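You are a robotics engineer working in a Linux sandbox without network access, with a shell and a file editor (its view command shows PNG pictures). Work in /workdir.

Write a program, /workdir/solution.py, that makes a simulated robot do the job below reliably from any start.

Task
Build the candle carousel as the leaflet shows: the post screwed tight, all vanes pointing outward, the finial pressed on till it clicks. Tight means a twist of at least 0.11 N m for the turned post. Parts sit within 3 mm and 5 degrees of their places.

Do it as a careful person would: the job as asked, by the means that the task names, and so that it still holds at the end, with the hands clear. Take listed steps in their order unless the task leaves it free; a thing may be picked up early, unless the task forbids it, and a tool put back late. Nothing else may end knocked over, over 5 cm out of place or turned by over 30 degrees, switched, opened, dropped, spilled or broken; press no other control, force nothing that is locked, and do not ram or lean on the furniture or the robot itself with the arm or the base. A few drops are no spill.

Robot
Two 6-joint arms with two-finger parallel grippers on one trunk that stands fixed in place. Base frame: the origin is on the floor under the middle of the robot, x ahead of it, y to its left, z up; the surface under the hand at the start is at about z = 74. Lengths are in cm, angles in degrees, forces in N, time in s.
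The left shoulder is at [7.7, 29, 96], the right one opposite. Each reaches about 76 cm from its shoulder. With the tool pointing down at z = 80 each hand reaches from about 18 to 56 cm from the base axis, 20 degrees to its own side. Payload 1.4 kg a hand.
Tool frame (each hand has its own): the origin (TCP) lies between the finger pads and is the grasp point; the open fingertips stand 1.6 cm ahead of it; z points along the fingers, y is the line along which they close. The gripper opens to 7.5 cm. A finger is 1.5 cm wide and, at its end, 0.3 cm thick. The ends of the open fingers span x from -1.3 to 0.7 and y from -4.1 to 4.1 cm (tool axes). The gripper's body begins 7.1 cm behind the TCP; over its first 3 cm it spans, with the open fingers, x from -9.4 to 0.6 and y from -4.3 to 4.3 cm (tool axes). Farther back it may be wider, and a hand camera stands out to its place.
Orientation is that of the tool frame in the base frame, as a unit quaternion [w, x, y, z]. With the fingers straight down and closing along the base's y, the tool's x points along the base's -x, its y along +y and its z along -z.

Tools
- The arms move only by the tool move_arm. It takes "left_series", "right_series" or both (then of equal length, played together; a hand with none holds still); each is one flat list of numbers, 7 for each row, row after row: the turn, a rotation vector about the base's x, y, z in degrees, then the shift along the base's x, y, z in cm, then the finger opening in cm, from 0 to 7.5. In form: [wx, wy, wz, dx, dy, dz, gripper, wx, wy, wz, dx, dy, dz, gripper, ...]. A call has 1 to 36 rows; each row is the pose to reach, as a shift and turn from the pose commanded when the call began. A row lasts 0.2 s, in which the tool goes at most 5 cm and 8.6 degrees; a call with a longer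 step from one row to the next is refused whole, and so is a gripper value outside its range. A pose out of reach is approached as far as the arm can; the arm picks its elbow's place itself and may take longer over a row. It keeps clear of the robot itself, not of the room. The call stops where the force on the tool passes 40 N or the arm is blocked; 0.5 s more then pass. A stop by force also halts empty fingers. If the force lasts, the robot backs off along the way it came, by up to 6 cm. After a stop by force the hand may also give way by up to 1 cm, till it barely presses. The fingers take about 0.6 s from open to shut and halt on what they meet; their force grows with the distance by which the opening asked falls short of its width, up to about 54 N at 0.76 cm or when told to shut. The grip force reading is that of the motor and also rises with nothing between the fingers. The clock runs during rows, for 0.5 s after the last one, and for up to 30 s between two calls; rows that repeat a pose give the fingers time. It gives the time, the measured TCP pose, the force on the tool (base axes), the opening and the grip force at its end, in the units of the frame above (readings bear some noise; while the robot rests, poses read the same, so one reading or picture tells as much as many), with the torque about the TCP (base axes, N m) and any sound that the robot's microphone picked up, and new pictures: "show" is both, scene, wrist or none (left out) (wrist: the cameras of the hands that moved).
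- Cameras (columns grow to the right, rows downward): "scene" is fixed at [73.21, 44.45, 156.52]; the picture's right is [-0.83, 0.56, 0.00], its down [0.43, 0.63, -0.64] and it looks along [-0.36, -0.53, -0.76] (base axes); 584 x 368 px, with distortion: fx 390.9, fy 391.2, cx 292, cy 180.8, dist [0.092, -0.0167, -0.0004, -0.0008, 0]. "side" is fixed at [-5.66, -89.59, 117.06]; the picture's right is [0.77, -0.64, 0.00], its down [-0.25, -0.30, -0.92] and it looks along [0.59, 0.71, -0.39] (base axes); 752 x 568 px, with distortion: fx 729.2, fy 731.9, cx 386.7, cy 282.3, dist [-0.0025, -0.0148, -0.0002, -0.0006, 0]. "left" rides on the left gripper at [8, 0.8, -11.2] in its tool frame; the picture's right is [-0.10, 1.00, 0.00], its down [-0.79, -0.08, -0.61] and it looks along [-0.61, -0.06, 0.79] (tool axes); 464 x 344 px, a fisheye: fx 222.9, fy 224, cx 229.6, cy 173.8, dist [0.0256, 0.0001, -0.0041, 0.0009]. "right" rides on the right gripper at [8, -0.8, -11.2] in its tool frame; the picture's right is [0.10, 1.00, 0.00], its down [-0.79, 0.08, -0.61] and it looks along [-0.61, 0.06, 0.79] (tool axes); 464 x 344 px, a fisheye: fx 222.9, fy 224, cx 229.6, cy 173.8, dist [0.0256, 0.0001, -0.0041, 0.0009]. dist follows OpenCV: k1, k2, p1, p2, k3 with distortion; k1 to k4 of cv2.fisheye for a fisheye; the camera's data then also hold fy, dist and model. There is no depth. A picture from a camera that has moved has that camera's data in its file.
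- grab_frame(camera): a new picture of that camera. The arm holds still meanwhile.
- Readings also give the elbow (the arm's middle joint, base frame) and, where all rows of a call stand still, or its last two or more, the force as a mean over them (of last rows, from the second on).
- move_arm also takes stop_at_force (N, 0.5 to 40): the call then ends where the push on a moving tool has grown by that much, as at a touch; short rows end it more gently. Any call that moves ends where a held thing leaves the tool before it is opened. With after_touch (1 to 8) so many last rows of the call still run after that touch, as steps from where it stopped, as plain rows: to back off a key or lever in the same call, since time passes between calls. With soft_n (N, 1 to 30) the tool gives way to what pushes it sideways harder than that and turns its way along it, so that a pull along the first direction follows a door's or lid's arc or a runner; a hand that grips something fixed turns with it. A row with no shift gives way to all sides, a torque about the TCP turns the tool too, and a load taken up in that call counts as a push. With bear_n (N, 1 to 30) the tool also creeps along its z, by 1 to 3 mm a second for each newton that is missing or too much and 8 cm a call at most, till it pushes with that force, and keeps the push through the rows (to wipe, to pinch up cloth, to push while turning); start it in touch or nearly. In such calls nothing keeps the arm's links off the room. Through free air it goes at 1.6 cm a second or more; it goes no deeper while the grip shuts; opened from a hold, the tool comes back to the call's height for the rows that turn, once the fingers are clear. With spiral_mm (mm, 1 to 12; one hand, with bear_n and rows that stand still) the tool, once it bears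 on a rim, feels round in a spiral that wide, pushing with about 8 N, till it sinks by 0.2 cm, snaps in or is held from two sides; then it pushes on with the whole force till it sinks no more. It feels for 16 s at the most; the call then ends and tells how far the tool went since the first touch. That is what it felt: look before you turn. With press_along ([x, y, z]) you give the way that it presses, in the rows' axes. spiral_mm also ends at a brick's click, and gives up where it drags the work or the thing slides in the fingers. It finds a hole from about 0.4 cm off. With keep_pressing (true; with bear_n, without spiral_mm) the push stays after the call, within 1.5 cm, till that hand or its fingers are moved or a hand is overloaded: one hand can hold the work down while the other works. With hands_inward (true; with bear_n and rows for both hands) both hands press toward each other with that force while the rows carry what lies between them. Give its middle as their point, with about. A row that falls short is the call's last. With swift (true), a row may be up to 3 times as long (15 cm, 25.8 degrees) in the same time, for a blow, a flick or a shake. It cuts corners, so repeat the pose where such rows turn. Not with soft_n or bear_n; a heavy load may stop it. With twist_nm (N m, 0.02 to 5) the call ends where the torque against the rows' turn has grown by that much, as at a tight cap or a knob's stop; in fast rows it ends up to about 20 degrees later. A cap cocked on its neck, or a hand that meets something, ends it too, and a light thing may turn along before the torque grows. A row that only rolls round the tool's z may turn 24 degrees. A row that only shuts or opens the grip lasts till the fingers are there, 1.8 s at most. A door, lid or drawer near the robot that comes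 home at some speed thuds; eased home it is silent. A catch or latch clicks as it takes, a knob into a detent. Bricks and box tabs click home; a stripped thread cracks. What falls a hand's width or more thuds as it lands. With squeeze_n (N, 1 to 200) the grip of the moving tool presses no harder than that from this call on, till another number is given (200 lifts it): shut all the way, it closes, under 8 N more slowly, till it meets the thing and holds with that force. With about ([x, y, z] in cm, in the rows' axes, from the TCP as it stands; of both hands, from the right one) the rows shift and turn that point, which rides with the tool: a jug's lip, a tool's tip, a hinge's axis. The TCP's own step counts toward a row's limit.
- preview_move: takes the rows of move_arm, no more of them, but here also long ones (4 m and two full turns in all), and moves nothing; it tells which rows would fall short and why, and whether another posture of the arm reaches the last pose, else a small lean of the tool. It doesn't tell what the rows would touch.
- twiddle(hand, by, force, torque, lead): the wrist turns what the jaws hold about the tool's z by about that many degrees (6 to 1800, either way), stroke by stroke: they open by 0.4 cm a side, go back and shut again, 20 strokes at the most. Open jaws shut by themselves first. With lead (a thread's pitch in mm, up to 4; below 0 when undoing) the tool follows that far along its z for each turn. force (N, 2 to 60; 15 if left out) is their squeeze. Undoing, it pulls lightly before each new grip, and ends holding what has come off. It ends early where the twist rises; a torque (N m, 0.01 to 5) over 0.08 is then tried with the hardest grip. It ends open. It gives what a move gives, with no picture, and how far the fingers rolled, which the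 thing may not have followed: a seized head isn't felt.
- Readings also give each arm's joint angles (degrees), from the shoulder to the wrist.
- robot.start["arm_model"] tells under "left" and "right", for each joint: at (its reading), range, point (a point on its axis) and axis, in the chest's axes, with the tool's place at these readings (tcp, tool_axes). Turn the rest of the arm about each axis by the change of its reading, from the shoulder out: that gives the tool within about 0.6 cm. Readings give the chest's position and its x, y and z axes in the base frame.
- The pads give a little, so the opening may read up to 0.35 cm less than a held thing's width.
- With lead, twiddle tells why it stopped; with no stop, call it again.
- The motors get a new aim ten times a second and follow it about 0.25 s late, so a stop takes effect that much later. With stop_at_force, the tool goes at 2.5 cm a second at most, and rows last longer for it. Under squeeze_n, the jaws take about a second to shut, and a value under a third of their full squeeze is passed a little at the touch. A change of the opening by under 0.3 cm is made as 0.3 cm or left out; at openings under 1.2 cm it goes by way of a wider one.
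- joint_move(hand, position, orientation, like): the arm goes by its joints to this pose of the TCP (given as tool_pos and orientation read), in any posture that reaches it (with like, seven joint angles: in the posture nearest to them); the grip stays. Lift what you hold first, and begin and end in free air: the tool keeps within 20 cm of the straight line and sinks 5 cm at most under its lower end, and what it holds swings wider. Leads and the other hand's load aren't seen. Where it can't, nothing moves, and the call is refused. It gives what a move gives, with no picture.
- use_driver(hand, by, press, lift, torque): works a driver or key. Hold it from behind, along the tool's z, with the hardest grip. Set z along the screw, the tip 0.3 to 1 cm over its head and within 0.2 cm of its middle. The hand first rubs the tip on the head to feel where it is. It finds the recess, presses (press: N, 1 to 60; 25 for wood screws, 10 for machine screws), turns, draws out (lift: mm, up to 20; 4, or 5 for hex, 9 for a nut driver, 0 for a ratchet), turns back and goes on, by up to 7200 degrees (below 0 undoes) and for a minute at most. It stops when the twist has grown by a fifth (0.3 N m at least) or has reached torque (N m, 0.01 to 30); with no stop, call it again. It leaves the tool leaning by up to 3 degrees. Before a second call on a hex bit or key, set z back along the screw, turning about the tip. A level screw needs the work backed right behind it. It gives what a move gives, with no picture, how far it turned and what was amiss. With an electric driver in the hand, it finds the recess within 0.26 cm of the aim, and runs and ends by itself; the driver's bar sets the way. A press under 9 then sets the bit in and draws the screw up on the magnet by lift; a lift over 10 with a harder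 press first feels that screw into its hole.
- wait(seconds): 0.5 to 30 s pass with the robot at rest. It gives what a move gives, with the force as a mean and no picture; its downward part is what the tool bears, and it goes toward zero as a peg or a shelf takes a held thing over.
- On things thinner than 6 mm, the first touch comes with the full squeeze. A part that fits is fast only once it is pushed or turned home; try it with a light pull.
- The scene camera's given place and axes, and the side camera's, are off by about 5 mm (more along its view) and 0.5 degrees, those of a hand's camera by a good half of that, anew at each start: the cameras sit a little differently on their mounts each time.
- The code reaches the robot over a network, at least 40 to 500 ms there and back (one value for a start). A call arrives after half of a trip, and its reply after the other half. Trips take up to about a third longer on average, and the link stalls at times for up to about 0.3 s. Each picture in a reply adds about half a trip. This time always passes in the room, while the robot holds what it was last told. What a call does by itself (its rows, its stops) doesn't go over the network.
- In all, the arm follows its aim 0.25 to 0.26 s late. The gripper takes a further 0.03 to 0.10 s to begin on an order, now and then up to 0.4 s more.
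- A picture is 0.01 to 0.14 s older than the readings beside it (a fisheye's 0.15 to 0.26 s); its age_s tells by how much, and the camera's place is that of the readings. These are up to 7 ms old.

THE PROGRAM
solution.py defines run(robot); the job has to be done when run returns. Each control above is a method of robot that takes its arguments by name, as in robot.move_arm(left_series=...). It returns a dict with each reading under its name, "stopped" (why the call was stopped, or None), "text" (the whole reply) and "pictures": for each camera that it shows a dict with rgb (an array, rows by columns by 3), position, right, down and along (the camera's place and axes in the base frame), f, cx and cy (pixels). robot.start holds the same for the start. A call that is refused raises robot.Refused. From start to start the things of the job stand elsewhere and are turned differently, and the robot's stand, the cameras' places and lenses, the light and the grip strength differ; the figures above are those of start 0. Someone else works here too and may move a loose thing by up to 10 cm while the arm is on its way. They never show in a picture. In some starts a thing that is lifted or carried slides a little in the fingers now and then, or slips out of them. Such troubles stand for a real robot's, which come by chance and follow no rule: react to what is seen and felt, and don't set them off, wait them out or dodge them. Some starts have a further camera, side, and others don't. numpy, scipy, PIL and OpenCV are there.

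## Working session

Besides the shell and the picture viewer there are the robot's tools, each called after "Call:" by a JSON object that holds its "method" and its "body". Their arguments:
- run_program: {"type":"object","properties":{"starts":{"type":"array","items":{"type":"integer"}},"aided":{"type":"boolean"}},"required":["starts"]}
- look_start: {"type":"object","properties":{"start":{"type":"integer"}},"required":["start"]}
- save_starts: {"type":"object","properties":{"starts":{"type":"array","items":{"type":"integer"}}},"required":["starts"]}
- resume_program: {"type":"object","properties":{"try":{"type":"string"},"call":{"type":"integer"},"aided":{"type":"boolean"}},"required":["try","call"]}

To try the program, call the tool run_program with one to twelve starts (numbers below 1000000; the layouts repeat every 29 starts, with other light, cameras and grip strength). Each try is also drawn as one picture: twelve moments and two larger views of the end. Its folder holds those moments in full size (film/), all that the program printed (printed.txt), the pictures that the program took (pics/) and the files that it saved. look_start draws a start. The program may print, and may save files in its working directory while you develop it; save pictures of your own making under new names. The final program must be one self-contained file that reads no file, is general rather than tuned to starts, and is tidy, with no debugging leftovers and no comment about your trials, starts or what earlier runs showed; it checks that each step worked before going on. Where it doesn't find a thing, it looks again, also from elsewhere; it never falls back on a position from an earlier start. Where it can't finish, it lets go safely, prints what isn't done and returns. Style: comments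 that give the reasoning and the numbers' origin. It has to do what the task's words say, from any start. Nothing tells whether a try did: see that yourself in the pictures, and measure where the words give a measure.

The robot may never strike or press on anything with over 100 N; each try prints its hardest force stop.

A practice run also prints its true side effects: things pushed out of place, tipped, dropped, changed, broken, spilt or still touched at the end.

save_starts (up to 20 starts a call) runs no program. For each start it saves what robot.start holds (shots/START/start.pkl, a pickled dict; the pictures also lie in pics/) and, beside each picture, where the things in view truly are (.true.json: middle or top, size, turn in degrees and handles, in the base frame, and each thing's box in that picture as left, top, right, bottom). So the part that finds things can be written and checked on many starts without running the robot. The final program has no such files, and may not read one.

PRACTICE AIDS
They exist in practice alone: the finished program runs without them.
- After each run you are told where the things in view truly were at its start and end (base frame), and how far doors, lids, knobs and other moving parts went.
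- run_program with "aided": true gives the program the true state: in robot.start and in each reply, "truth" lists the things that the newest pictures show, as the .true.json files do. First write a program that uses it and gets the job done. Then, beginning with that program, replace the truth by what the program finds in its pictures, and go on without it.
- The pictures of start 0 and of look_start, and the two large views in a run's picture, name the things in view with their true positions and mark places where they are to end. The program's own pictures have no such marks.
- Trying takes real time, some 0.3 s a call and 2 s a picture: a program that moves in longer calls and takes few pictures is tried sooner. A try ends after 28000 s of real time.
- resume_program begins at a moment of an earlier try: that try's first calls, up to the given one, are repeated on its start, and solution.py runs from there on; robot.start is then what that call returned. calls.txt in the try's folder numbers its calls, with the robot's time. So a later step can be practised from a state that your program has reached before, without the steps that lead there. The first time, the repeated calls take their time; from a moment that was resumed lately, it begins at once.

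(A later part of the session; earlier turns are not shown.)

```bash
cd /workdir; cat src/30_arm.py src/60_cell.py src/80_hands.py
```

```text
# ---------------------------------------------------------------------------------------------
# One arm: where it truly is, and how to bring it somewhere in spite of its soft, sticky joints.
# ---------------------------------------------------------------------------------------------

# What lies between the motors' readings and the camera, fitted anew at each start: the stand's
# tilt and place, the joints' zeros, their bend per N m, the camera's seat, and the gears' play.
STAND, ZERO, BEND, SEAT, PLAY = (slice(6 * k, 6 * k + 6) for k in range(5))
USUAL_ERRORS = np.r_[np.zeros(12), 0, 0.02, 0.05, 0.6, 0.5, 0, np.zeros(6), -0.15, -0.06, -0.04, -0.12, -0.15, -0.11]
ERROR_SPREAD = np.r_[1.0, 1.2, 0.4, 0.4, 0.4, 0.5, 0.8, 1.2, 1.2, 2, 2, 3, 1e-3, 0.05, 0.08, 0.3, 0.3, 1e-3,
                     0.3, 0.3, 0.3, 0.25, 0.25, 0.4, np.full(6, 0.05)]
# A moving joint trails its aim by about so many degrees, and by more for each N m that it bears.
FRICTION, LOAD_FRICTION = np.array([0.48, 0.5, 0.52, 1.05, 0.95, 0.75]), np.array([0, 0.115, 0.115, 0, 0, 0])
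STIFFNESS = np.radians([80, 80, 80, 10, 10, 10])    # N m per degree
ROW_CM, ROW_DEGREES, ROWS = 4.8, 8.2, 36            # just inside move_arm's limits


class Arm:
    def __init__(self, name, start):
        self.name, self.side = name, SIDES[name]
        self.errors = USUAL_ERRORS.copy()
        self.mount = inverse(read_pose(start, name)) @ picture_pose(start["pictures"][name])
        self.play = np.zeros(6)
        self.take(start)
        self.aim = self.read.copy()                     # the commanded pose, as joint angles
        self.lead = np.array([-FRICTION, FRICTION])     # aim less reading while moving down, up
        self.strain = np.zeros(6)                       # the part of the aim that is there to push
        self.grip = self.gap                            # the commanded opening
        self.fix = np.eye(4)                            # what the last look nearby adds to the model
        self.held, self.grasp = None, None              # the part in the hand, and in which grasp

    def take(self, reply):
        self.read = joints_for(self.side, read_pose(reply, self.name))
        self.gap = reply[self.name + "_finger_gap"]

    def bent(self, q, play, errors):
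        return errors[..., ZERO] + errors[..., BEND] * weight_torques(self.side, q) + errors[..., PLAY] * play

    def stand(self, errors):
        return shift(6, 30 * self.side, 96) @ motion(errors[..., STAND]) @ shift(-6, -30 * self.side, -96)

    def camera_for(self, read, play, errors):
        tool = self.stand(errors) @ links(self.side, read + self.bent(read, play, errors))[-1]
        return tool @ self.mount @ motion(errors[..., SEAT])

    @property
    def camera(self):
        """The camera's pose in the tool frame."""
        return self.mount @ motion(self.errors[SEAT])

    @property
    def joints(self):
        """The true joint angles. All planning is done in these."""
        return self.read + self.bent(self.read, self.play, self.errors)

    @property
    def pose(self):
        return self.frames(self.joints)[-1]

    def frames(self, joints):
        stand = self.fix @ self.stand(self.errors)
        return [stand @ F for F in links(self.side, joints)]

    def solve(self, T):
        return joints_for(self.side, inverse(self.fix @ self.stand(self.errors)) @ T)

    def spheres(self, joints, gap=None, load=None):
        """The arm at these joint angles, with a load (spheres in the tool frame), as spheres."""
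        F = self.frames(joints)
        hand = [hand_spheres(self.gap if gap is None else gap)] + ([] if load is None else [load])
        return np.concatenate([carried(F[-1], balls) for balls in hand]
                              + [carried(F[k], LINK_SPHERES[k]) for k in LINK_SPHERES], -2)

    def solids(self, joints=None, gap=None, camera=True):
        F = self.frames(self.joints if joints is None else joints)
        return Solids.join([hand_solids(self.gap if gap is None else gap, camera).at(F[-1])]
                           + [solids.at(F[k]) for k, solids in LINK_SOLIDS.items()])

    def rows(self, aims):
        """Tool poses for these aims, with as many more between them as the row limits ask."""
        aims = np.vstack([self.aim, aims])
        while True:
            T = links(self.side, aims)[-1]
            step = numbers(inverse(T[:-1]) @ T[1:])
            long = np.flatnonzero((norm(step[:, :3]) > ROW_DEGREES) | (norm(step[:, 3:]) > ROW_CM))
            if not len(long):
                return aims[1:]
            aims = np.insert(aims, long + 1, (aims[long] + aims[long + 1]) / 2, axis=0)

    def series(self, aims):
        T, now = links(self.side, aims)[-1], links(self.side, self.aim)[-1]
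        rows = np.c_[numbers(T @ inverse(now))[:, :3], T[:, :3, 3] - now[:3, 3], np.full(len(T), self.grip)]
        return {self.name + "_series": rows.ravel().tolist()}

    def strain_for(self, joints, force):
        """How far the aim must lie beyond these joint angles for the tool to push with a force. It
        isn't along the push: the soft wrist would turn aside."""
        points, axes = joint_axes(self.side, joints)
        lever = links(self.side, joints)[-1][..., None, :3, 3] - points
        return np.cross(axes, lever / 100) @ force * (1 / STIFFNESS + self.errors[BEND])

    def aims_for(self, path):
        """Aims that lead each joint by its friction, in whichever way it has to move.

        Also returns the way (-1, 0, 1) in which each joint moves last, and how far it runs so."""
        aims, way, run = [], np.zeros(6), np.zeros(6)
        at, idle = self.joints, self.aim - self.strain - self.read
        for joints, torques in zip(path, np.abs(weight_torques(self.side, path))):
            step = np.where(np.abs(joints - at) > 0.02, joints - at, 0)
            run = np.where(step * way < 0, 0, run) + np.abs(step)
            way, at = np.where(step != 0, np.sign(step), way), at + step
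            lead = np.where(way > 0, self.lead[1], self.lead[0]) + way * LOAD_FRICTION * torques
            # A joint that stuck at its last try needs that lead and more to break away.
            lead = np.where((way * (idle - lead) > 0) & (way * (idle - lead) < 1) & (run < 1), idle, lead)
            bent = self.bent(at - self.errors[ZERO], np.where(way == 0, self.play, way), self.errors)
            aims.append(np.where(way == 0, self.aim - self.strain, at - bent + lead))
        return np.array(aims), way, run


def picture_pose(picture):
    return frame(np.array(picture["right"], float), picture["along"], np.array(picture["position"], float))


# ---------------------------------------------------------------------------------------------
# The work cell: moving the arms among the things, and taking pictures of them.
# ---------------------------------------------------------------------------------------------

SWEEP = np.array([0.75, 0.7, 0.6, 0.42, 0.3, 0.2])  # cm that the hand sweeps for each joint's degree
REST = np.array([-8.0, -5, 95, 72, 90, 0])          # joints with the hand raised, out to its own side
BERTH = 1.3                                         # cm kept from everything on the way


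class Cell:
    def __init__(self, robot):
        self.robot = robot
        self.arms = [Arm(name, robot.start) for name in SIDES]
        self.bench, self.parts = None, []
        self.clutter = Solids.around()      # what was seen but is none of the parts
        self.random = np.random.default_rng(0)
        self.lens = View(robot.start["pictures"]["left"], *self.arms)

    def other(self, arm):
        return self.arms[arm is self.arms[0]]

    def the(self, kind):
        return next(t for t in self.parts if t.kind == kind)

    def things(self):
        return [self.bench] + self.parts

    def obstacles(self, arm=None, but=()):
        """All that the arm could touch, the other arm included, less the things named."""
        solids = [TRUNK, self.clutter] + [t.solids() for t in self.parts if t not in but and not (arm and arm.held is t)]
        if self.bench is None:      # till the bench is found, keep high and near
            solids.append(Solids.around(box((15, 100), (-90, 90), (70, 85)), box((56, 100), (-90, 90), (70, 104)),
                                        box((0, 100), (50, 90), (70, 160))))
        else:
            solids += [FURNITURE.at(self.bench.pose)] + [self.bench.solids()] * (self.bench not in but)
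        return Solids.join(solids + ([self.other(arm).solids()] if arm else []))

    @staticmethod
    def load(arm):
        return None if arm.held is None else carried(arm.held.in_hand, arm.held.shape.skin)

    @staticmethod
    def room(arm, joints, scene, gap=None, load=None):
        """How far the arm, at each of these joint angles, stays from the scene, the bench top and itself."""
        balls = arm.spheres(joints, gap, load)
        F = arm.frames(joints)
        hand = moved(F[-1], np.array([(8, 0, -11.2), (0, 0, 0), (-4.4, 0, -7)]))
        upper, fore = moved(inverse(F[1]), hand), moved(inverse(F[2]), hand)
        to_upper = norm(upper - np.clip(upper, 0, [0, 0, UPPER_ARM])).min(-1) - 10
        to_fore = norm(fore - np.clip(fore, [0, 0, FOREARM[2]], FOREARM)).min(-1) - 7
        return np.min([scene.clearance(balls), (balls[..., 2] - balls[..., 3]).min(-1) - TABLE, to_upper, to_fore], 0)

    # ----- moving -----

    def note(self, reply):
        for arm in self.arms:
            arm.take(reply)
            if arm.held is not None:
                arm.held.pose = arm.pose @ arm.held.in_hand
        return reply

    def send(self, arm, aims, **options):
        """Play these aims. A stop by force, by a block or by a slip leaves the aim where the arm is."""
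        aims = arm.rows(aims)
        for at in range(0, len(aims), ROWS):
            reply = self.note(self.robot.move_arm(**arm.series(aims[at:at + ROWS]), **options))
            arm.aim = aims[at:at + ROWS][-1]
            if reply["stopped"]:
                arm.aim, arm.strain = arm.read.copy(), np.zeros(6)
                raise Stopped(f"the {arm.name} arm was stopped: {reply['stopped']}")
            if "out of reach" in reply["text"]:
                trace("OUT OF REACH", arm.aim)
                self.renew_aim(arm)
        return reply

    def renew_aim(self, arm):
        """Rows count from the commanded pose, which is unknown once a row fell short; this sets it anew."""
        T = links(arm.side, arm.read)[-1]
        x, y, z, w = Rotation.from_matrix(T[:3, :3]).as_quat()
        arm.aim, arm.strain = arm.read.copy(), np.zeros(6)
        try:
            self.note(self.robot.joint_move(hand=arm.name, position=T[:3, 3].tolist(), orientation=[w, x, y, z],
                                            like=np.insert(arm.read, 2, 0).tolist()))
        except self.robot.Refused as refusal:
            raise Failed(f"the {arm.name} arm can't go on from its pose: {refusal}")

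    def follow(self, arm, path, learn=True, push=0.0, **options):
        """Go through these true joint angles, one for each row, pushing down with so many newtons."""
        before = arm.joints
        aims, way, run = arm.aims_for(path)
        strain = arm.strain_for(path, -push * UP)
        ramp = np.minimum(np.arange(1, len(path) + 1) / min(len(path), 5), 1)[:, None]
        aims += ramp * strain + (1 - ramp) * arm.strain
        arm.strain = strain[-1]
        reply = self.send(arm, np.vstack([aims, aims[-1]]), **options)
        # The gears' play is taken up in the way that a joint last truly moved.
        arm.play = np.where(run > 0.8, way, np.clip(arm.play + (arm.joints - before) / 0.12, -1, 1))
        miss = path[-1] - arm.joints
        if learn and not push:      # friction differs from start to start, so the leads are kept up to date
            miss = np.clip(miss, -0.6, 0.6) * (run > 0.8)
            arm.lead += miss * np.where(np.array([[-1], [1]]) == way, 0.4, 0.15)
        self.note(reply)
        return reply

    def glide(self, arm, T, step=0.5, **options):
        """Take the tool straight to the pose T."""
        way = numbers(inverse(arm.pose) @ T)
        path = arm.solve(between(arm.pose, T, max(2, int(np.ceil(max(norm(way[3:]), norm(way[:3]) / 5) / step)))))
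        if spare_range(path).min() < -5:
            raise Failed(f"the {arm.name} arm can't reach that far")
        return self.follow(arm, path, **options)

    def trim(self, arm, T, point=np.zeros(3), within=(0.6, 0.6, 1.0, 0.06, 0.06, 0.1), tries=4):
        """Bring a point of the tool to where it is at the tool pose T, within the given turns and
        shifts (base axes). A joint that moves lands about 0.14 degrees off, so each try uses those
        few joints that promise the least error."""
        for attempt in range(tries + 1):
            now = moved(arm.pose, point[None])[0]
            error = np.r_[numbers(T @ inverse(arm.pose))[:3], moved(T, point[None])[0] - now] / within
            if np.abs(error).max() < 1 or attempt == tries:
                return np.abs(error).max()
            points, axes = joint_axes(arm.side, arm.joints)
            J = np.c_[axes, np.radians(np.cross(axes, now - points))].T / np.array(within)[:, None]
            choices = []
            for used in np.stack(grid(*[(False, True)] * 6), -1)[1:]:
                step = np.zeros(6)
                step[used] = np.linalg.lstsq(J[:, used], error, rcond=None)[0]
                stuck = np.maximum(0.25 - np.abs(step), 0)      # a short step may not break away at all
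                choices.append((norm(error - J @ step) ** 2 + (used * (0.14 ** 2 + stuck ** 2) * (J * J).sum(0)).sum(), step))
            step = min(choices, key=lambda choice: choice[0])[1]
            self.follow(arm, arm.joints + np.outer([0.1, 0.55, 1], step), learn=False)

    def route(self, arm, goal, scene):
        """Joint angles, row by row, on a free way to the goal; None if there is none."""
        start, load = arm.joints, self.load(arm)
        ends = np.array([start, goal])
        end_room = self.room(arm, ends, scene, load=load) - 0.1

        def leg(a, b):
            q = a + np.linspace(0, 1, int(np.abs(b - a) @ SWEEP / 1.5) + 2)[:, None] * (b - a)
            room = self.room(arm, q, scene, load=load)
            need = np.minimum((end_room + 0.12 * np.abs(q[:, None] - ends) @ SWEEP).min(1), BERTH)
            return (q, room) if (room >= need).all() else None

        T = arm.frames(ends)[-1]
        vias = [arm.solve(shift(z=z) @ T @ shift(z=-back)) for z, back in ((4, 0), (9, 0), (15, 0), (0, 5), (6, 7))]
        vias += [ends - [0, lift, 0, 0, 0, 0] for lift in (10, 22, 35)]
        nodes, legs = ends, {}
        for extra in (np.zeros((0, 6)), np.vstack(vias + [REST]), 60, 150):
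            if np.isscalar(extra):
                extra = np.vstack(vias)[self.random.integers(2 * len(vias), size=extra)] + self.random.normal(0, 16, (extra, 6))
            extra = extra[spare_range(extra) > 0]
            if len(extra):
< truncated lines 278-349 >
...    def drawn(count, across, down):
            eyes = (shift(*points[self.random.integers(len(points), size=700)].T) @ turn(Z, draw(0, 360, 700))
                    @ turn(Y, draw(5, 82, 700)) @ shift(z=draw(*distance, 700)) @ turn(X, 180))
            chance = sees(eyes).mean(1) ** 2 + 1e-9
            eyes = eyes[self.random.choice(len(eyes), count, p=chance / chance.sum())] @ turn(Z, draw(0, 360, count))
            return arm.solve(eyes @ turn(Y, draw(*across, count)) @ turn(X, draw(*down, count)) @ inverse(arm.camera))

        def ranked(joints, most):
            joints = joints[spare_range(joints) > 0][:most]
            if len(joints):
                joints = joints[self.room(arm, joints, scene, load=self.load(arm)) > 2.2]
            cameras = arm.frames(joints)[-1] @ arm.camera
            tells = self.in_sight(cameras, points) * sees(cameras)[..., None, None]
            gain = (np.linalg.slogdet(floor + tells)[1] - np.linalg.slogdet(floor)[1]).sum(1)
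            worth = (gain * (1 - 0.0012 * np.abs(joints - arm.joints) @ SWEEP)
                     * (norm(cameras[:, :3, 3] - points.mean(0)) > distance[0]))
            return [(worth[k], joints[k], tells[k]) for k in np.argsort(-worth)[:8] if worth[k] > 0]

        if unhidden is None:
            best = ranked(drawn(4000, (-22, 22), (-32, -12)), 400)
        else:
            best = []
            for _ in range(3):
                best = best or ranked(drawn(16000, (-56, 56), (-34, 16)), 1500)
            for spread_by in (7, 4) if best else ():
                near = np.repeat([joints for _, joints, _ in best], 200 // len(best), 0)
                best = sorted(best + ranked(self.random.normal(near, spread_by), 200), key=lambda b: -b[0])[:8]
        for _, joints, tells in best:
            if self.travel(arm, joints):
                known += tells
                return True
        return False


# ---------------------------------------------------------------------------------------------
# Handling: choosing grasps, picking parts up and putting them down.
# ---------------------------------------------------------------------------------------------

BACK_OFF, LIFT = 3.5, 3.0       # cm from which a hand comes to a part, and a part to its place
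HOP = 2.5                       # what speaks against putting a part down on the way (see rate)


class Lost(Failed):
    """A part is not where it was thought to be."""

    def __init__(self, part):
        super().__init__(f"the {part.kind} is not where it was")
        self.part = part


class Hands(Survey):
    site = None     # where the carousel is built

    # ----- planning -----

    def wheel(self):
        """The vanes in the hub. Plans leave them out, as they can be spun aside."""
        return [t for t in self.parts if t.kind == "vane" and t.host]

    def rate(self, arm, poses, grasps, which, scene, rise=LIFT):
        """What speaks against holding a part at each of its poses (..., 4, 4) in each of the grasps:
        joints near their ends and little room. Infinite where the hand can't get there and away."""
        tools = poses[..., None, :, :] @ grasps.poses[which]
        shape, tools = tools.shape[:-2], tools.reshape(-1, 4, 4)
        opening = np.broadcast_to(grasps.opening[which], shape).ravel()
        cost, k = np.zeros(len(tools)), np.arange(len(tools))
        for way, least in ((lambda T: T, 0.08), (lambda T: T @ shift(z=-BACK_OFF), 0.4), (lambda T: shift(z=rise) @ T, 0.2)):
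            joints = arm.solve(way(tools[k]))
            spare = spare_range(joints)
            k, joints, spare = k[spare > 0], joints[spare > 0], spare[spare > 0]
            room = self.room(arm, joints, scene, opening[k]) if len(k) else spare
            cost[k] += 1.5 / (spare + 2) + 0.1 / np.maximum(room, least)
            k = k[room > least]
        # A hand that leans over to the other's side is in the way of that one's camera.
        out, across = np.full(len(tools), np.inf), -arm.side * (tools[:, 1, :3] @ [-4.4, 0, -12])
        out[k] = (cost + 0.04 * np.maximum(across + 3, 0))[k]
        return out.reshape(shape)

    def rests(self, part, scene):
        """Poses in which the part could be put down, each in all the turns that look the same."""
        ways = [ROUND] if part.kind in ("hub", "socket", "post", "finial") else []
        if part.kind in LIES:
            flips = turn(Z, np.zeros(2) if part.kind == "vane" else np.array([0, 180]))
            ways += [yaw @ LIES[part.kind] @ flips for yaw in turn(Z, np.arange(0, 360, 20))]
        points = self.bench_points(1.5, 0.0)
        local = moved(inverse(self.bench.pose), points)
        free = np.minimum(scene.clearance(spheres(points + UP)[:, None], 12), local[:, 0] + 1.5)
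        free = np.minimum(free, norm(points - self.site) - 14)
        out = []
        for way in ways:
            need = 2 + norm((moved(way[0], part.shape.marks - part.shape.middle) - way[0, :3, 3])[:, :2]).max()
            if way is ways[0] or way is ways[-1] or out and len(way) != len(out[-1]):
                spots = []
                for arm in self.arms:
                    reach = norm(points[:, :2] - (6, 30 * arm.side))
                    worth = np.where(free > need, np.minimum(free - need, 2.5) - np.abs(reach - 39) / 4, -np.inf)
                    for _ in range(3):
                        if worth.max() > -6:
                            spots.append(points[np.argmax(worth)])
                            worth[norm(points - spots[-1]) < 8] = -np.inf
            middle = moved(way[0], part.shape.middle[None])[0] * (1, 1, 0)
            out += [shift(*(spot - middle)) @ way for spot in spots]
        return out

    def choose(self, part, seats, rise, clear_site=False):
        """How to go on with a loose part: the arm, the grasp, the part's pose in the turn that the
        grasp refers to, and where to put it down first (None if it can go straight to a seat)."""
        grasps, scene = GRASPS[part.kind], self.obstacles(but=[part])
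        every, fitting = np.arange(len(grasps.cost)), np.flatnonzero(grasps.fits)
        if part.kind not in ("vane", "base", "hub") and part.tilt > 3:     # so that the pads can close level
            part.pose, part.anchor = frame(-UP, part.pose[:3, 2], part.pose[:3, 3]), None
        here = part.pose @ grasps.turns
        picks = np.array([self.rate(arm, here, grasps, every, scene) for arm in self.arms]) + grasps.cost
        picks += self.random.uniform(0, 1.5 * part.tries, picks.shape)      # after a failure, try another way
        finish = np.full((2, len(every)), np.inf)
        finish[:, fitting] = [self.rate(arm, seats, grasps, fitting, self.obstacles(but=[part] + self.wheel()), rise).min(0)
                              for arm in self.arms]
        onward, spot = finish + (np.inf if clear_site else 0), None
        if (picks.min(1) + onward).min() > HOP + 2.5 and part.kind != "base":
            rests = self.rests(part, scene)
            first = np.cumsum([0] + [len(r) for r in rests[:-1]])
            at = np.array([np.minimum.reduceat(self.rate(arm, np.concatenate(rests), grasps, every, scene), first)
                           for arm in self.arms])
            later = finish if np.isfinite(finish).any() else np.where(grasps.fits, 0, np.inf)[None]
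            for _ in range(3):      # the least still to come from each rest, over up to three more picks
                rest_cost = (at + grasps.cost + later[:, None]).min((0, 2)) + HOP
                via = at + rest_cost[:, None]
                later = np.minimum(later, via.min(1))
            spot = np.where(via.min(1) < onward, via.argmin(1), -1)
            onward = np.minimum(onward, via.min(1))
        total = picks + onward[:, None]
        if not np.isfinite(total.min()):
            raise Failed(f"no way was found to take the {part.kind}")
        a, k, g = np.unravel_index(np.argmin(total), total.shape)
        return self.arms[a], g, grasps.turns[k], None if spot is None or spot[a, g] < 0 else rests[spot[a, g]]

    # ----- looking closely -----

    def look(self, arms, doubts, reaches=(7, 5, 3, 2)):
        """Take a picture with each of these hands, and fit the things in doubts and the hands to them.
        Returns for each thing how well the pictures bear it out, or None if they show too little."""
        self.views = [self.snap(arm) for arm in arms]
        marks = [t for t in self.things() if t not in doubts and (t.in_hand is None or any(a.held is t for a in arms))
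                 and min(norm(t.middle - v.pose[:3, 3]) for v in self.views) < 30 + t.shape.size]
        adjust(self.views, doubts, self.things(), reaches, marks)
        for view in self.views:
            view.arm.fix = view.pose @ inverse(view.model) @ view.fix
        scene = Solids.join(t.solids() for t in self.things())
        shares = {t: support(self.views, t, scene) for t in doubts}
        return {t: share if count > 12 else None for t, (share, count) in shares.items()}

    def expect(self, arms, doubts, reaches=(7, 5, 3, 2)):
        """Look, and raise Lost for a thing that plainly isn't there."""
        before = {t: (t.pose, t.seat) for t in doubts}
        shares = self.look(arms, doubts, reaches)
        trace("look", [(t.kind, shares[t] and round(shares[t], 2), np.round(t.pose[:3, 3] - before[t][0][:3, 3], 2)) for t in doubts])
        for t, share in shares.items():
            if share is not None and share < 0.33:
                t.pose, t.seat = before[t]
                carry_along(self.parts)
                raise Lost(t)
        return shares

    # ----- picking and placing -----

    def set_grip(self, arm, opening, **options):
        arm.grip = float(np.clip(opening, 0, 7.5))
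        return self.send(arm, np.array([arm.aim] * 3), **options)

    def shut(self, arm, squeeze):
        """Under a set squeeze the jaws take a second, which is two such calls."""
        self.set_grip(arm, 0, squeeze_n=squeeze)
        self.set_grip(arm, 0)

    def reach(self, arm, T, opening=None, but=()):
        """Bring the tool to a pose by a free way, with the other arm out of it."""
        arm.fix = np.eye(4)
        if opening is not None:
            arm.grip = arm.gap = opening
        goal = arm.solve(T)
        if spare_range(goal) < -3:
            raise Failed(f"the {arm.name} arm can't reach that far")
        other = self.other(arm)
        if other.held is None and other.solids().clearance(arm.spheres(goal), 9) < 8:
            self.rest(other)
        if not self.travel(arm, goal, but):
            self.rest(other)
            if not self.travel(arm, goal, but):
                raise Failed(f"the {arm.name} arm has no free way")

    def pick(self, arm, part, grasp, twist):
        grasps = GRASPS[part.kind]
        hold = twist @ grasps.poses[grasp]
        trace("pick", part.kind, arm.name, grasp, np.round(part.middle, 1), round(angle((part.pose @ hold)[:3, 2], -UP)))
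        self.reach(arm, part.pose @ hold @ shift(z=-BACK_OFF), grasps.opening[grasp])
        self.expect([arm], {part: part.doubt / 2})
        self.glide(arm, part.pose @ hold @ shift(z=-1.2))
        self.expect([arm], {part: part.doubt / 4}, (4, 3, 2))
        self.glide(arm, part.pose @ hold, 0.3)
        miss = self.trim(arm, part.pose @ hold, FINGERTIP * UP, (2, 2, 2, 0.13, 0.13, 0.11), 2)
        self.shut(arm, grasps.squeeze)
        trace("closed", round(miss, 1), arm.gap, numbers(inverse(part.pose @ hold) @ arm.pose))
        if not -0.4 < arm.gap - grasps.width[grasp] < 0.25 or arm.gap < 0.08:
            self.let_go(arm, grasps.opening[grasp])
            raise Lost(part)
        # The pads square the part up and centre it; in their plane it stays where it lay.
        slid = numbers(inverse(arm.pose) @ part.pose @ hold) * (0, 1, 0, 1, 0, 1)
        arm.held, arm.grasp = part, grasp
        part.in_hand = part.anchor = motion(slid) @ inverse(hold)
        self.glide(arm, shift(z=LIFT) @ arm.pose)
        self.expect([arm], {part: GRIPPED})

    def let_go(self, arm, opening, away=BACK_OFF):
        """Open and draw back along the fingers."""
        if arm.held is not None:
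            arm.held.in_hand = arm.held.anchor = None
            arm.held = None
        self.set_grip(arm, opening)
        for back in np.arange(away, 0.9, -1):
            if spare_range(arm.solve(arm.pose @ shift(z=-back))) > -4:
                return self.glide(arm, arm.pose @ shift(z=-back))

    def best_of(self, arm, poses, rise):
        """That one of the held part's possible poses which suits the arm best, as it now holds it."""
        part, grasps = arm.held, GRASPS[arm.held.kind]
        as_held = Grasps([(inverse(part.in_hand), grasps.width[arm.grasp], grasps.slack[arm.grasp], 0, True)], 0)
        scene = self.obstacles(but=[part])
        cost = self.rate(arm, poses, as_held, [0], scene, rise)[:, 0]
        if not np.isfinite(cost.min()):     # it sits a little otherwise than planned
            joints = arm.solve(poses @ as_held.poses[0])
            cost = np.where(spare_range(joints) > -3, 0, np.inf)
            cost[cost == 0] = -self.room(arm, joints[cost == 0], scene, as_held.opening[0])
            if cost.min() > 0.15:
                raise Failed(f"the {part.kind} can't be brought to its place as it is held")
        return int(np.argmin(cost))

    def put_down(self, arm, poses):
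        part = arm.held
        pose = poses[self.best_of(arm, poses, LIFT)]
        trace("put", part.kind, np.round(pose[:3, 3], 1), round(angle(pose[:3, 2], UP)))
        self.reach(arm, shift(z=LIFT) @ pose @ inverse(part.in_hand))
        self.expect([arm], {part: GRIPPED})
        self.glide(arm, shift(z=0.7) @ pose @ inverse(part.in_hand))
        self.glide(arm, shift(z=-0.1) @ pose @ inverse(part.in_hand), 0.25, learn=False)
        trace("down", numbers(inverse(pose) @ part.pose))
        if part.pose[2, 3] > pose[2, 3] + 0.1:
            self.glide(arm, shift(z=pose[2, 3] - part.pose[2, 3] - 0.1) @ arm.pose, 0.25, learn=False)
        if abs(pose[2, 2]) > 0.99:
            part.pose = frame(part.pose[:3, 0], UP, np.r_[part.pose[:2, 3], TABLE])
        self.let_go(arm, GRASPS[part.kind].opening[arm.grasp])
        self.expect([arm], {part: part.doubt})

    def fetch(self, part, seats, rise, make_ready=None):
        """Get the part into a hand in a grasp that can take it to one of the seats. Returns the arm.
        make_ready(arm, grasp) is called while both hands are still free."""
        for arm in self.arms:
            if arm.held is part:
                return arm
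        for _ in range(5):
            arm, grasp, twist, rest = self.choose(part, seats, rise)
            if rest is None and make_ready:
                make_ready(arm, grasp)
            self.pick(arm, part, grasp, twist)
            if rest is None:
                return arm
            self.put_down(arm, rest)
        raise Failed(f"the {part.kind} could not be turned the right way")
```

```bash
cd /workdir; cat src/87_turn.py src/90_job.py dev/common.py dev/a8.py; cat src/75_grasps.py
```

```text
    # ----- turning things about the carousel's axis -----

    def free_holes(self, host):
        """The holes of the base or hub, in its frame, that hold no socket or vane yet."""
        holes = BASE_HOLES if host.kind == "base" else HUB_HOLES
        taken = [t.seat[:2, 3] for t in self.parts if t.host is host and t.kind in ("socket", "vane")]
        return holes[cdist(holes[:, :2, 3], taken + [(0, 0)]).min(1) > 1.5]

    def spin(self, hub, steps):
        """Turn the hub by so many steps of 15 degrees, in as few strokes as the arms' ranges allow."""
        while steps:
            axis, way, scene = frame(hub.pose[:3, 0], UP, hub.pose[:3, 3]), np.sign(steps), self.obstacles()
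            cost = np.array([self.rate(arm, axis @ ROUND, PIN_GRASPS, slice(None), scene, 1.0) for arm in self.arms])
            worst, count = cost + PIN_GRASPS.cost, 0
            while count < abs(steps) and np.isfinite(np.maximum(worst, np.roll(cost, -way * (count + 1), 1))).any():
                count += 1
                worst = np.maximum(worst, np.roll(cost, -way * count, 1))
            if not count:
                raise Failed("no hand can spin the hub")
            a, k, g = np.unravel_index(np.argmin(worst), worst.shape)
            arm, hold = self.arms[a], ROUND[k] @ PIN_GRASPS.poses[g]
            trace("spin", arm.name, steps, count, g)

            def tool(degrees=0.0):
                return frame(axis[:3, 0], UP, hub.pose[:3, 3]) @ turn(Z, degrees) @ hold

            self.reach(arm, tool() @ shift(z=-BACK_OFF), PIN_GRASPS.opening[g])
            self.expect([arm], self.doubts_down(hub))
            self.glide(arm, tool())
            self.trim(arm, tool(), FINGERTIP * UP, (2, 2, 2, 0.13, 0.13, 0.11), 2)
            self.shut(arm, PIN_GRASPS.squeeze)
            self.follow(arm, arm.solve(tool(way * np.arange(5, 15 * count + 1, 5.0))), learn=False)
            hub.seat = hub.seat @ turn(Z, 15 * way * count)
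            carry_along(self.parts)
            self.let_go(arm, PIN_GRASPS.opening[g])
            self.expect([arm], self.doubts_down(hub))
            steps -= way * count

    def spin_for(self, arm, grasp):
        """Spin the hub, if need be, so that this arm can fill a hole in this grasp, and more after it."""
        hub, steps = self.the("hub"), np.arange(-12, 12)
        seats = hub.pose @ turn(Z, 15 * steps)[:, None] @ self.free_holes(hub)
        cost = self.rate(arm, seats, GRASPS["vane"], [grasp], self.obstacles(but=self.wheel()), PEG + HOVER)[..., 0]
        if cost[steps == 0].min() > cost.min() + 0.45:
            self.spin(hub, steps[np.argmin(cost.min(1) + 0.02 * np.abs(steps) - 0.15 * (cost < cost.min() + 0.4).sum(1))])

    def screw(self, post):
        """Screw the post down in strokes, pushing on it so that the base keeps still on the mat.

        The wrist's reading of the twist is its own friction while the thread runs. Once it has risen
        by twice the task's 0.11 N m, the post is tight; soon after that the pads or the base slip,
        which saves the thread."""
        base, hold, yaws = post.host, GRASPS["post"].poses[0], np.arange(360, -361, -6.0)

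        def tools(degrees):
            return shift(*post.pose[:3, 3]) @ turn(Z, degrees) @ hold

        strokes = []
        for arm in self.arms:
            joints = arm.solve(tools(yaws))
            free = spare_range(joints) > 0
            free[free] = self.room(arm, joints[free], self.obstacles(but=[post]), 4.6) > 1
            runs = ndimage.label(free)[0]
            strokes.append(yaws[free & (runs == np.argmax(np.bincount(runs, free)))][:45])
        arm, stroke = max(zip(self.arms, strokes), key=lambda pair: len(pair[1]))
        if len(stroke) < 8:
            raise Failed("no hand can turn the post")
        trace("screw", arm.name, stroke[0], stroke[-1])
        self.reach(arm, tools(stroke[0]) @ shift(z=-1.5), 4.6)
        idle, risen = 0.2, 0
        for _ in range(int(9 * 360 / (stroke[0] - stroke[-1])) + 1):    # the thread takes some 4 turns
            self.expect([arm], {post: np.array([0.5, 0.5, 1e-3, 0.03, 0.03, 0.1]), base: STANDING / 2})
            self.glide(arm, tools(stroke[0]))
            self.trim(arm, tools(stroke[0]), within=(2, 2, 3, 0.15, 0.15, 0.2), tries=1)
            self.shut(arm, 30)
            if abs(arm.gap - GRASPS["post"].width[0]) > 0.4:
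                raise Lost(post)
            for part in np.array_split(stroke[1:], (len(stroke) + 6) // 8):
                twist = self.follow(arm, arm.solve(tools(part)), learn=False, push=8, twist_nm=0.7)[arm.name + "_moment"][2]
                idle = min(idle, max(twist, 0.08))
                risen += (twist > idle + 0.13) + 2 * (twist > idle + 0.22)
                trace("  turn", part[-1], twist, round(post.seat[2, 3], 2))
                if risen > 2:
                    self.glide(arm, arm.pose, learn=False)
                    return self.let_go(arm, 4.6)
            self.glide(arm, arm.pose, learn=False)
            self.set_grip(arm, 4.6)
            self.follow(arm, arm.solve(tools(stroke[::-1])))
        raise Failed("the post doesn't get tight")


# ---------------------------------------------------------------------------------------------
# The job, in the leaflet's order.
# ---------------------------------------------------------------------------------------------

class Job(Fitter):
    base_set = post_tight = holes_known = False

    def choose_site(self):
        """Between the racks, where both hands reach and one can stand upright over the post."""
        points = moved(self.bench.pose, box(np.arange(7, 22, 0.5), np.arange(-12, 12, 0.5), (0,)))
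        points = points[self.bench.solids().clearance(spheres(points + UP)[:, None], 15) > 10.3]
        near, far = np.sort(cdist(points[:, :2], [(6, 30), (6, -30)])).T
        overhang = np.maximum(10.5 - moved(inverse(self.bench.pose), points)[:, 0], 0)
        cost = np.maximum(near - 42, 0) + 0.15 * np.abs(far - 44) + 0.3 * overhang + np.maximum(33 - points[:, 0], 0)
        self.site = points[np.argmin(cost)]

    def seats_at_site(self, kind):
        """The poses in which a part of this kind may come to sit, before the base is there."""
        hub = BASE_TOP + POST_SHOULDER
        seat = {"base": shift(), "post": shift(z=BASE_TOP), "socket": BASE_HOLES @ shift(z=-DISH),
                "taper": BASE_HOLES @ shift(z=CUP_FLOOR - DISH), "hub": shift(z=hub), "vane": shift(z=hub) @ HUB_HOLES,
                "finial": shift(z=hub + HUB_BOSS)}[kind]
        return shift(*self.site) @ (seat[..., None, :, :] @ ROUND).reshape(-1, 4, 4)

    def set_base(self):
        """Clear the site, and bring the base there by its stud."""
        for part in self.parts:
            if part.kind != "base" and part.anchor is None and norm((moved(part.pose, part.shape.marks) - self.site)[:, :2]).min() < 12:
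                self.current = part
                arm, grasp, twist, rest = self.choose(part, self.seats_at_site(part.kind), LIFT, clear_site=True)
                self.pick(arm, part, grasp, twist)
                return self.put_down(arm, rest)
        self.current, seats = self.the("base"), self.seats_at_site("base")
        self.put_down(self.fetch(self.current, seats, LIFT), seats)
        self.base_set = True

    def find_holes(self):
        """The base may have turned along as the post came tight."""
        base = self.the("base")
        points, known = moved(base.pose, circle(BASE_HOLES[0, :2, 3] @ unit([1, 1]), BASE_TOP + 0.1, 12)), np.zeros((12, 3, 3))
        eyes = [arm for arm in self.arms if self.viewpoint(arm, points, known, (16, 26), self.the("post").solids())]
        if not eyes:
            raise Failed("no view of the base's holes")
        self.look(eyes, {base: STANDING})
        turn_to_holes(self.views, base)
        self.expect(eyes, {base: STANDING / 2})
        self.holes_known = True

    def places(self, kind):
        """The free places for a part of this kind, each as a host and a seat in that."""
        if kind == "vane":
            return [(self.the("hub"), seat) for seat in self.free_holes(self.the("hub"))]
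        if kind == "socket":
            places = [(self.the("base"), hole @ shift(z=-DISH)) for hole in self.free_holes(self.the("base"))]
        else:
            host, height = {"post": ("base", BASE_TOP), "taper": ("socket", CUP_FLOOR), "hub": ("post", POST_SHOULDER),
                            "finial": ("hub", HUB_BOSS)}[kind]
            places = [(t, shift(z=height)) for t in self.parts
                      if t.kind == host and not any(p.host is t and p.kind == kind for p in self.parts)]
        return [(host, seat @ turned) for host, seat in places for turned in ROUND]

    def fit(self, part):
        self.current, rise = part, ENTRY[part.kind] + HOVER

        def poses():
            return np.array([host.pose @ seat for host, seat in self.places(part.kind)])

        if part.kind == "vane":
            arm = self.fetch(part, self.the("hub").pose @ ROUND @ HUB_HOLES[0], rise, self.spin_for)
        else:
            arm = self.fetch(part, poses(), rise)
        host, seat = self.places(part.kind)[self.best_of(arm, poses(), rise)]
        self.enter(arm, host, seat)
        save(self, "in_" + part.kind)
        if part.kind == "post":
            seat = seat @ shift(z=THREAD)
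        if part.kind == "finial":
            for push in (5, 10, 15, 22, 30):
                self.sink(arm, host, seat, 0.3, push)
                self.measure(part, host, seat)
        else:
            self.sink(arm, host, seat, 0, 3)
        self.leave(arm, host, seat)

    def step(self):
        """Do the next thing that isn't done. Tells whether there was one."""
        post = self.the("post")
        loose = [t for kind in ("socket", "taper", "hub", "vane", "finial") for t in self.parts if t.kind == kind and not t.host]
        self.current = None
        if not self.base_set:
            self.set_base()
        elif not post.host:
            self.fit(post)
        elif not self.post_tight:
            post.anchor = None
            self.screw(post)
            post.seat = post.anchor = shift(z=BASE_TOP)
            self.post_tight = True
        elif not self.holes_known:
            self.find_holes()
        elif loose:     # of its kind: one that is in a hand, else the least troublesome, else the topmost
            self.fit(min((t for t in loose if t.kind == loose[0].kind), key=lambda t: (t.in_hand is None, t.tries, -t.middle[2])))
        else:
            return False
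        return True


import pickle, time, sys, os
np.set_printoptions(precision=2, suppress=True, linewidth=170)
class Tap:
    def __init__(s, robot): s.r, s.start, s.n, s.Refused, s.log, s.truth = robot, robot.start, 0, robot.Refused, [], robot.start.get('truth')
    def __getattr__(s, k):
        f = getattr(s.r, k)
        def g(**kw):
            r = f(**kw); s.n += 1; s.truth = r.get('truth') or s.truth
            s.log.append((s.n, k, kw, {a: b for a, b in r.items() if a not in ('pictures', 'truth')}))
            return r
        return g
class Pk(pickle.Pickler):
    def persistent_id(s, o):
        if isinstance(o, Tap): return 'robot'
        if isinstance(o, Shape): return 'S' + [k for k, v in SHAPES.items() if v is o][0]
        if isinstance(o, type) and o.__name__ in ('Arm', 'View', 'Thing', 'Solids', 'Survey', 'Job', 'Hands', 'Fitter', 'Cell', 'Grasps') : return 'C' + o.__name__
class Un(pickle.Unpickler):
    robot = None
    def persistent_load(s, k): return s.robot if k == 'robot' else SHAPES[k[1:]] if k[0] == 'S' else globals()[k[1:]]
def dump(o, fn):
    with open(fn, 'wb') as f: Pk(f).dump(o)
def undump(fn, robot=None):
    u = Un(open(fn, 'rb')); u.robot = robot; return u.load()
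def overlay(view, things, z=2, col=(0, 255, 0)):
    im = cv2.resize(view.image, None, fx=z, fy=z, interpolation=cv2.INTER_CUBIC); im = (255 * (im / 255.) ** .8).astype(np.uint8)
    scene = Solids.join(t.solids() for t in things)
    for t in things:
        for p in view.outline(t, scene)[1]: cv2.circle(im, (int((p[0] + .5) * z * 16 - 8), int((p[1] + .5) * z * 16 - 8)), 14, col, -1, cv2.LINE_AA, 4)
    return im
def sheet(ims, cols, fn='/workdir/v/a.png'):
    ims = list(ims)
    while len(ims) % cols: ims.append(ims[0] * 0)
    cv2.imwrite(fn, np.vstack([np.hstack(ims[j:j + cols]) for j in range(0, len(ims), cols)])[..., ::-1])
def crop(view, t, things, cm=3.5, size=300, draw=True, point=None):
    P = moved(inverse(view.pose), (t.middle if point is None else point)[None]); u, v = view.project(P)[0]; h = cm * view.focal[0] / norm(P[0]); z = size / (2 * h)
    M = np.array([[z, 0, size / 2 - z * u], [0, z, size / 2 - z * v]]); im = cv2.warpAffine(view.image, M, (size, size), flags=cv2.INTER_CUBIC)
    im = (255 * (im / 255.) ** .75).astype(np.uint8); scene = Solids.join(o.solids() for o in things)
    for o in (things if draw == 'all' else [t] if draw else []):
        for p in view.outline(o, scene)[1]:
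            q = M @ np.r_[p, 1]
            if 0 <= q[0] < size and 0 <= q[1] < size: cv2.circle(im, (int(q[0] * 16), int(q[1] * 16)), 16, (0, 255, 0), -1, cv2.LINE_AA, 4)
    return im

T0 = time.time()
class Trace:
    robot = None; f = None
    def __call__(s, *a):
        line = ' '.join(str(x) for x in a).replace('array', '').replace('np.float64', '')
        if s.robot is None: return print(line)
        s.f = s.f or open('trace.txt', 'w')
        s.f.write(f'[{s.robot.n} {time.time() - T0:.0f}s] {line}\n'); s.f.flush()
trace = Trace()
View.fix = np.eye(4)

def save(c, name):
    c.calls = c.robot.n; c.log = c.robot.log; dump(c, name + '.pkl'); trace('SAVED', name, c.calls)
def resume(robot, fn):
    robot = Tap(robot); trace.robot = robot; c = undump('/workdir/runs/' + fn + '.pkl', robot); robot.n = c.calls; c.note(robot.start); return c
def said(r, *skip):
    known = ('time', 'left_', 'right_', 'chest', 'left joints', 'right joints', 'taken', 'stops so far')
    return ' | '.join(l for l in r['text'].split('\n') if not l.startswith(known) and 'truth' not in l[:8])[:400]
SHOTS = []; DUMP = True
def shot(c, t, cm=3.0, point=None):
    for v in c.views: SHOTS.append(crop(v, t, c.things(), cm, 260, 'all', point))
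    sheet(SHOTS[-24:], 6, 'shots.png')
    if DUMP:
        r = c.robot; log = getattr(c, 'log', None); c.log = None; os.makedirs('m', exist_ok=True); dump(c, 'm/%d.pkl' % r.n); c.log = log
Arm.strain = np.zeros(6)
Thing.host = Thing.seat = None
def probe(c,part,host,seats,entry,tip,pushes,deeper=0.,dip=.5):
    arm=c.fetch(part,host.pose@seats,entry+1.3); save(c,'got')
    seat,eyes=c.present(arm,host,seats,entry,tip)
    def state(tag,r):
        trace(tag,numbers(inverse(host.pose@seat)@part.pose),r[arm.name+'_ft_force'],arm.gap,said(r))
    at=lambda h: host.pose@seat@shift(z=h)@inverse(part.in_hand)
    for attempt in range(4):
        r=c.glide(arm,at(entry-dip),0.15,learn=False); state('dip',r)
        c.expect(eyes,{t:t.doubt/4 for t in [part]+host.line()},(5,3,2,2)); state('seen',r); shot(c,part,3,moved(part.pose,tip[None])[0])
        if (inverse(host.pose@seat)@part.pose)[2,3]<entry-.2: break
        c.glide(arm,at(entry+.3),0.2); c.line_up(arm,eyes,host,seat,entry+.25,tip)
    else: raise Failed('no entry')
    for push in pushes:
        if np.hypot(*(inverse(host.pose@seat)@part.pose)[:2,3])>.5: raise Failed('slipped')
        r=c.glide(arm,at(-deeper if not push else min(0,(inverse(host.pose@seat)@part.pose)[2,3])),0.15,learn=False,push=push); state(push,r)
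    r=c.glide(arm,arm.pose,learn=False); state('relax',r)
    c.let_go(arm,GRASPS[part.kind].opening[arm.grasp])
    c.expect(eyes,{part:LYING/3,**{t:t.doubt/4 for t in host.line()}},(5,3,2,2)); state('seen',r); shot(c,part,3,moved(part.pose,tip[None])[0])
    part.host,part.seat=host,inverse(host.pose)@part.pose
    return seat
Thing.anchor = None
def upgrade(c):
    for a in c.arms:
        if a.lead[1,1]>1.0: a.lead=np.array([-FRICTION,FRICTION])
    for t in c.parts:
        if t.kind=='taper' and t.host is None and t.in_hand is None:
            S=c.bench.pose@TAPER_RACK_SEATS; t.pose=t.anchor=S[np.argmin(norm(S[:,:3,3]-t.pose[:3,3]))]
        if t.host and t.anchor is None and t.kind!='hub':
            if t.kind=='socket': t.seat=frame(t.seat[:3,0],UP,(BASE_HOLES@shift(z=-DISH))[np.argmin(norm(BASE_HOLES[:,:3,3]-t.seat[:3,3])),:3,3])
            t.anchor=t.seat
    carry_along(c.parts)
def run(robot):
    c=resume(robot,'023_start0/hub'); robot=c.robot
    c.base_set=c.post_tight=c.holes_known=True
    try:
        k=0
        while c.step():
            k+=1; save(c,'s%d'%k)
    except Failed as e: trace('FAILED',e); print('FAILED',e); save(c,'failed')


# ---------------------------------------------------------------------------------------------
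# Ways to hold each part: tool poses in the part's frame.
# ---------------------------------------------------------------------------------------------

FINGERTIP = FINGER[0][0]
ROUND = turn(Z, np.arange(0, 360, 15))


class Grasps:
    """For each grasp: the tool's pose, the width between the pads, how much wider the fingers open
    for it, what speaks against it, and whether the part can be fitted in it or only moved."""

    def __init__(self, rows, squeeze, turns=ROUND):
        self.poses, self.width, self.slack, self.cost, self.fits = (np.array(column) for column in zip(*rows))
        self.squeeze, self.turns = squeeze, turns
        self.opening = self.width + self.slack


def pinch(point, closing, approach, past):
    """The tool's pose with its fingertips so far past a point."""
    return frame(np.cross(closing, approach), approach, np.array(point, float)) @ shift(z=past - FINGERTIP)


def on_axis(pitch, past, height=0.0, floor=None):
    """A grasp of something round, leaning from its axis; with a floor, just above that."""
    T = pinch(height * UP, np.eye(3)[Y], turn(Y, pitch)[:3, :3] @ -UP, past)
    if floor is None:
        return T
    tips = moved(T, FINGER_POINTS[:, :3])
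    return shift(z=floor - tips[np.abs(tips[:, 0]) < 4.2, 2].min()) @ T


def vane_grasps():
    """Its block is held by either pair of sides. Lying, it offers only the pair across the blade's
    root, where the fingertips must stop at the blade. To move it, its ends, peg or blade will do."""
    rows, shape = [], SHAPES["vane"]
    face = box((0,), np.linspace(-0.55, 0.55, 8), np.linspace(0.05, 1.67, 12))
    blade = Solids.around(shape.clouds[2])
    wheel = Solids.join([SHAPES["hub"].solids] + [shape.solids.at(T) for T in HUB_HOLES[1:]]).at(inverse(HUB_HOLES[0]))

    def fits(T, opening):       # whether it could go in as the last one, between five others
        return wheel.clearance(carried(T @ shift(z=[0, -1, -2]), hand_spheres(opening))).min() > 0.1

    for sign in (1, -1):
        closing = sign * np.eye(3)
        for pitch in range(-45, 46, 15):
            T = pinch((-0.1, 0, 1.05), closing[Y], turn(Y, pitch)[:3, :3] @ -UP, 0.45)
            if blade.clearance(carried(T, hand_spheres(1.2))) > 0:
                rows.append((T, 1.18, 1.2, 0.002 * abs(pitch), fits(T, 2.4)))
        for lean in range(10, 81, 10):
            tries = []
            for across, past in zip(*grid(np.arange(-0.6, 0.7, 0.1), np.arange(-0.9, 0.5, 0.05))):
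                T = pinch((0, 0, 0.83), closing[X], turn(X, lean)[:3, :3] @ -UP, past) @ shift(x=across)
                x, _, z = moved(inverse(T), face).T
                covered = (z < FINGERTIP) & (x < FINGER_FRONT) & (x > -0.7 - 0.85 * (FINGERTIP - z))
                if hand_solids(2.0).clearance(carried(inverse(T), spheres(BLADE_ROOT))) > 0.1:
                    tries.append((covered.mean(), T))
            covered, T = max(tries, key=lambda pair: pair[0])
            rows.append((T, 1.38, 1.1, 1.5 - 3 * covered, fits(T, 2.5)))
        for lean in range(0, 360, 15):
            T = pinch((0, 0, 0.15), closing[Z], turn(Z, lean)[:3, :3] @ np.eye(3)[Y], 0.25)
            rows.append((T, 3.15, 1.6, 0.6, False))
        for lean in range(0, 360, 20):
            T = BLADE @ pinch((5.2, 0, 0), closing[Z], turn(Z, lean)[:3, :3] @ np.eye(3)[Y], 0.3)
            if np.cos(np.radians(lean + 90)) < 0.8:
                rows.append((T, 0.2, 1.4, 1.2, False))
    return Grasps(rows, 30, np.eye(4)[None])


BLADE_ROOT = moved(BLADE, box((1.05, 1.2), np.linspace(-0.75, 0.75, 9), (-0.1, 0.1)))
PITCHES = (0, 12, -12, 24, -24, 34, -34, 43, -43, 50, -50, 56, -56)
STEEP = tuple(sign * pitch for pitch in range(30, 151, 10) for sign in (1, -1))
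GRASPS = {
    "base": Grasps([(on_axis(p, 0.5, floor=BASE_TOP + 0.15), 0.46, 1.8, abs(p) / 60, True) for p in PITCHES], 200),
    "hub": Grasps([(on_axis(p, 0.9, floor=HUB_TOP + 0.25), 2.38, 1.8, abs(p) / 90, True) for p in PITCHES], 35),
    "socket": Grasps([(on_axis(p, 0.9, floor=1.55), 1.78, 1.6, abs(p) / 90, True) for p in PITCHES]
                     + [(on_axis(p, 0.5, 2.5), 1.78, 1.6, 1.5, abs(p) < 75) for p in STEEP if 55 < abs(p) < 95], 35),
    "taper": Grasps([(on_axis(p, 1.3, 4.4), 1.36, 1.6, abs(p) / 90, True) for p in PITCHES]
                    + [(on_axis(p, 0.3, 4.0), 1.36, 1.6, 1.5, abs(p) < 75) for p in STEEP], 25),
    # The post is screwed on from above, with the palm just clear of its pin.
    "post": Grasps([(on_axis(0, FINGERTIP, 11.5), 2.6, 1.6, 0, True)]
                   + [(on_axis(p, 0.8, h), 2.62, 1.8, abs(h - 7) / 8, False) for p in STEEP for h in (6, 8, 10)], 200),
    "finial": Grasps([(on_axis(p, 0.6, 1.2), 2.24, 1.6, abs(p) / 90, abs(p) < 65) for p in (0, 15, -15) + STEEP], 200),
    "vane": vane_grasps(),
}
# The hub is spun by the pin on its top, lightly, so that the pads slip before the carousel lifts.
PIN_GRASPS = Grasps([(on_axis(p, 0.5, floor=HUB_BOSS + 0.15), 0.76, 2.0, abs(p) / 90, False) for p in PITCHES], 10)
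```

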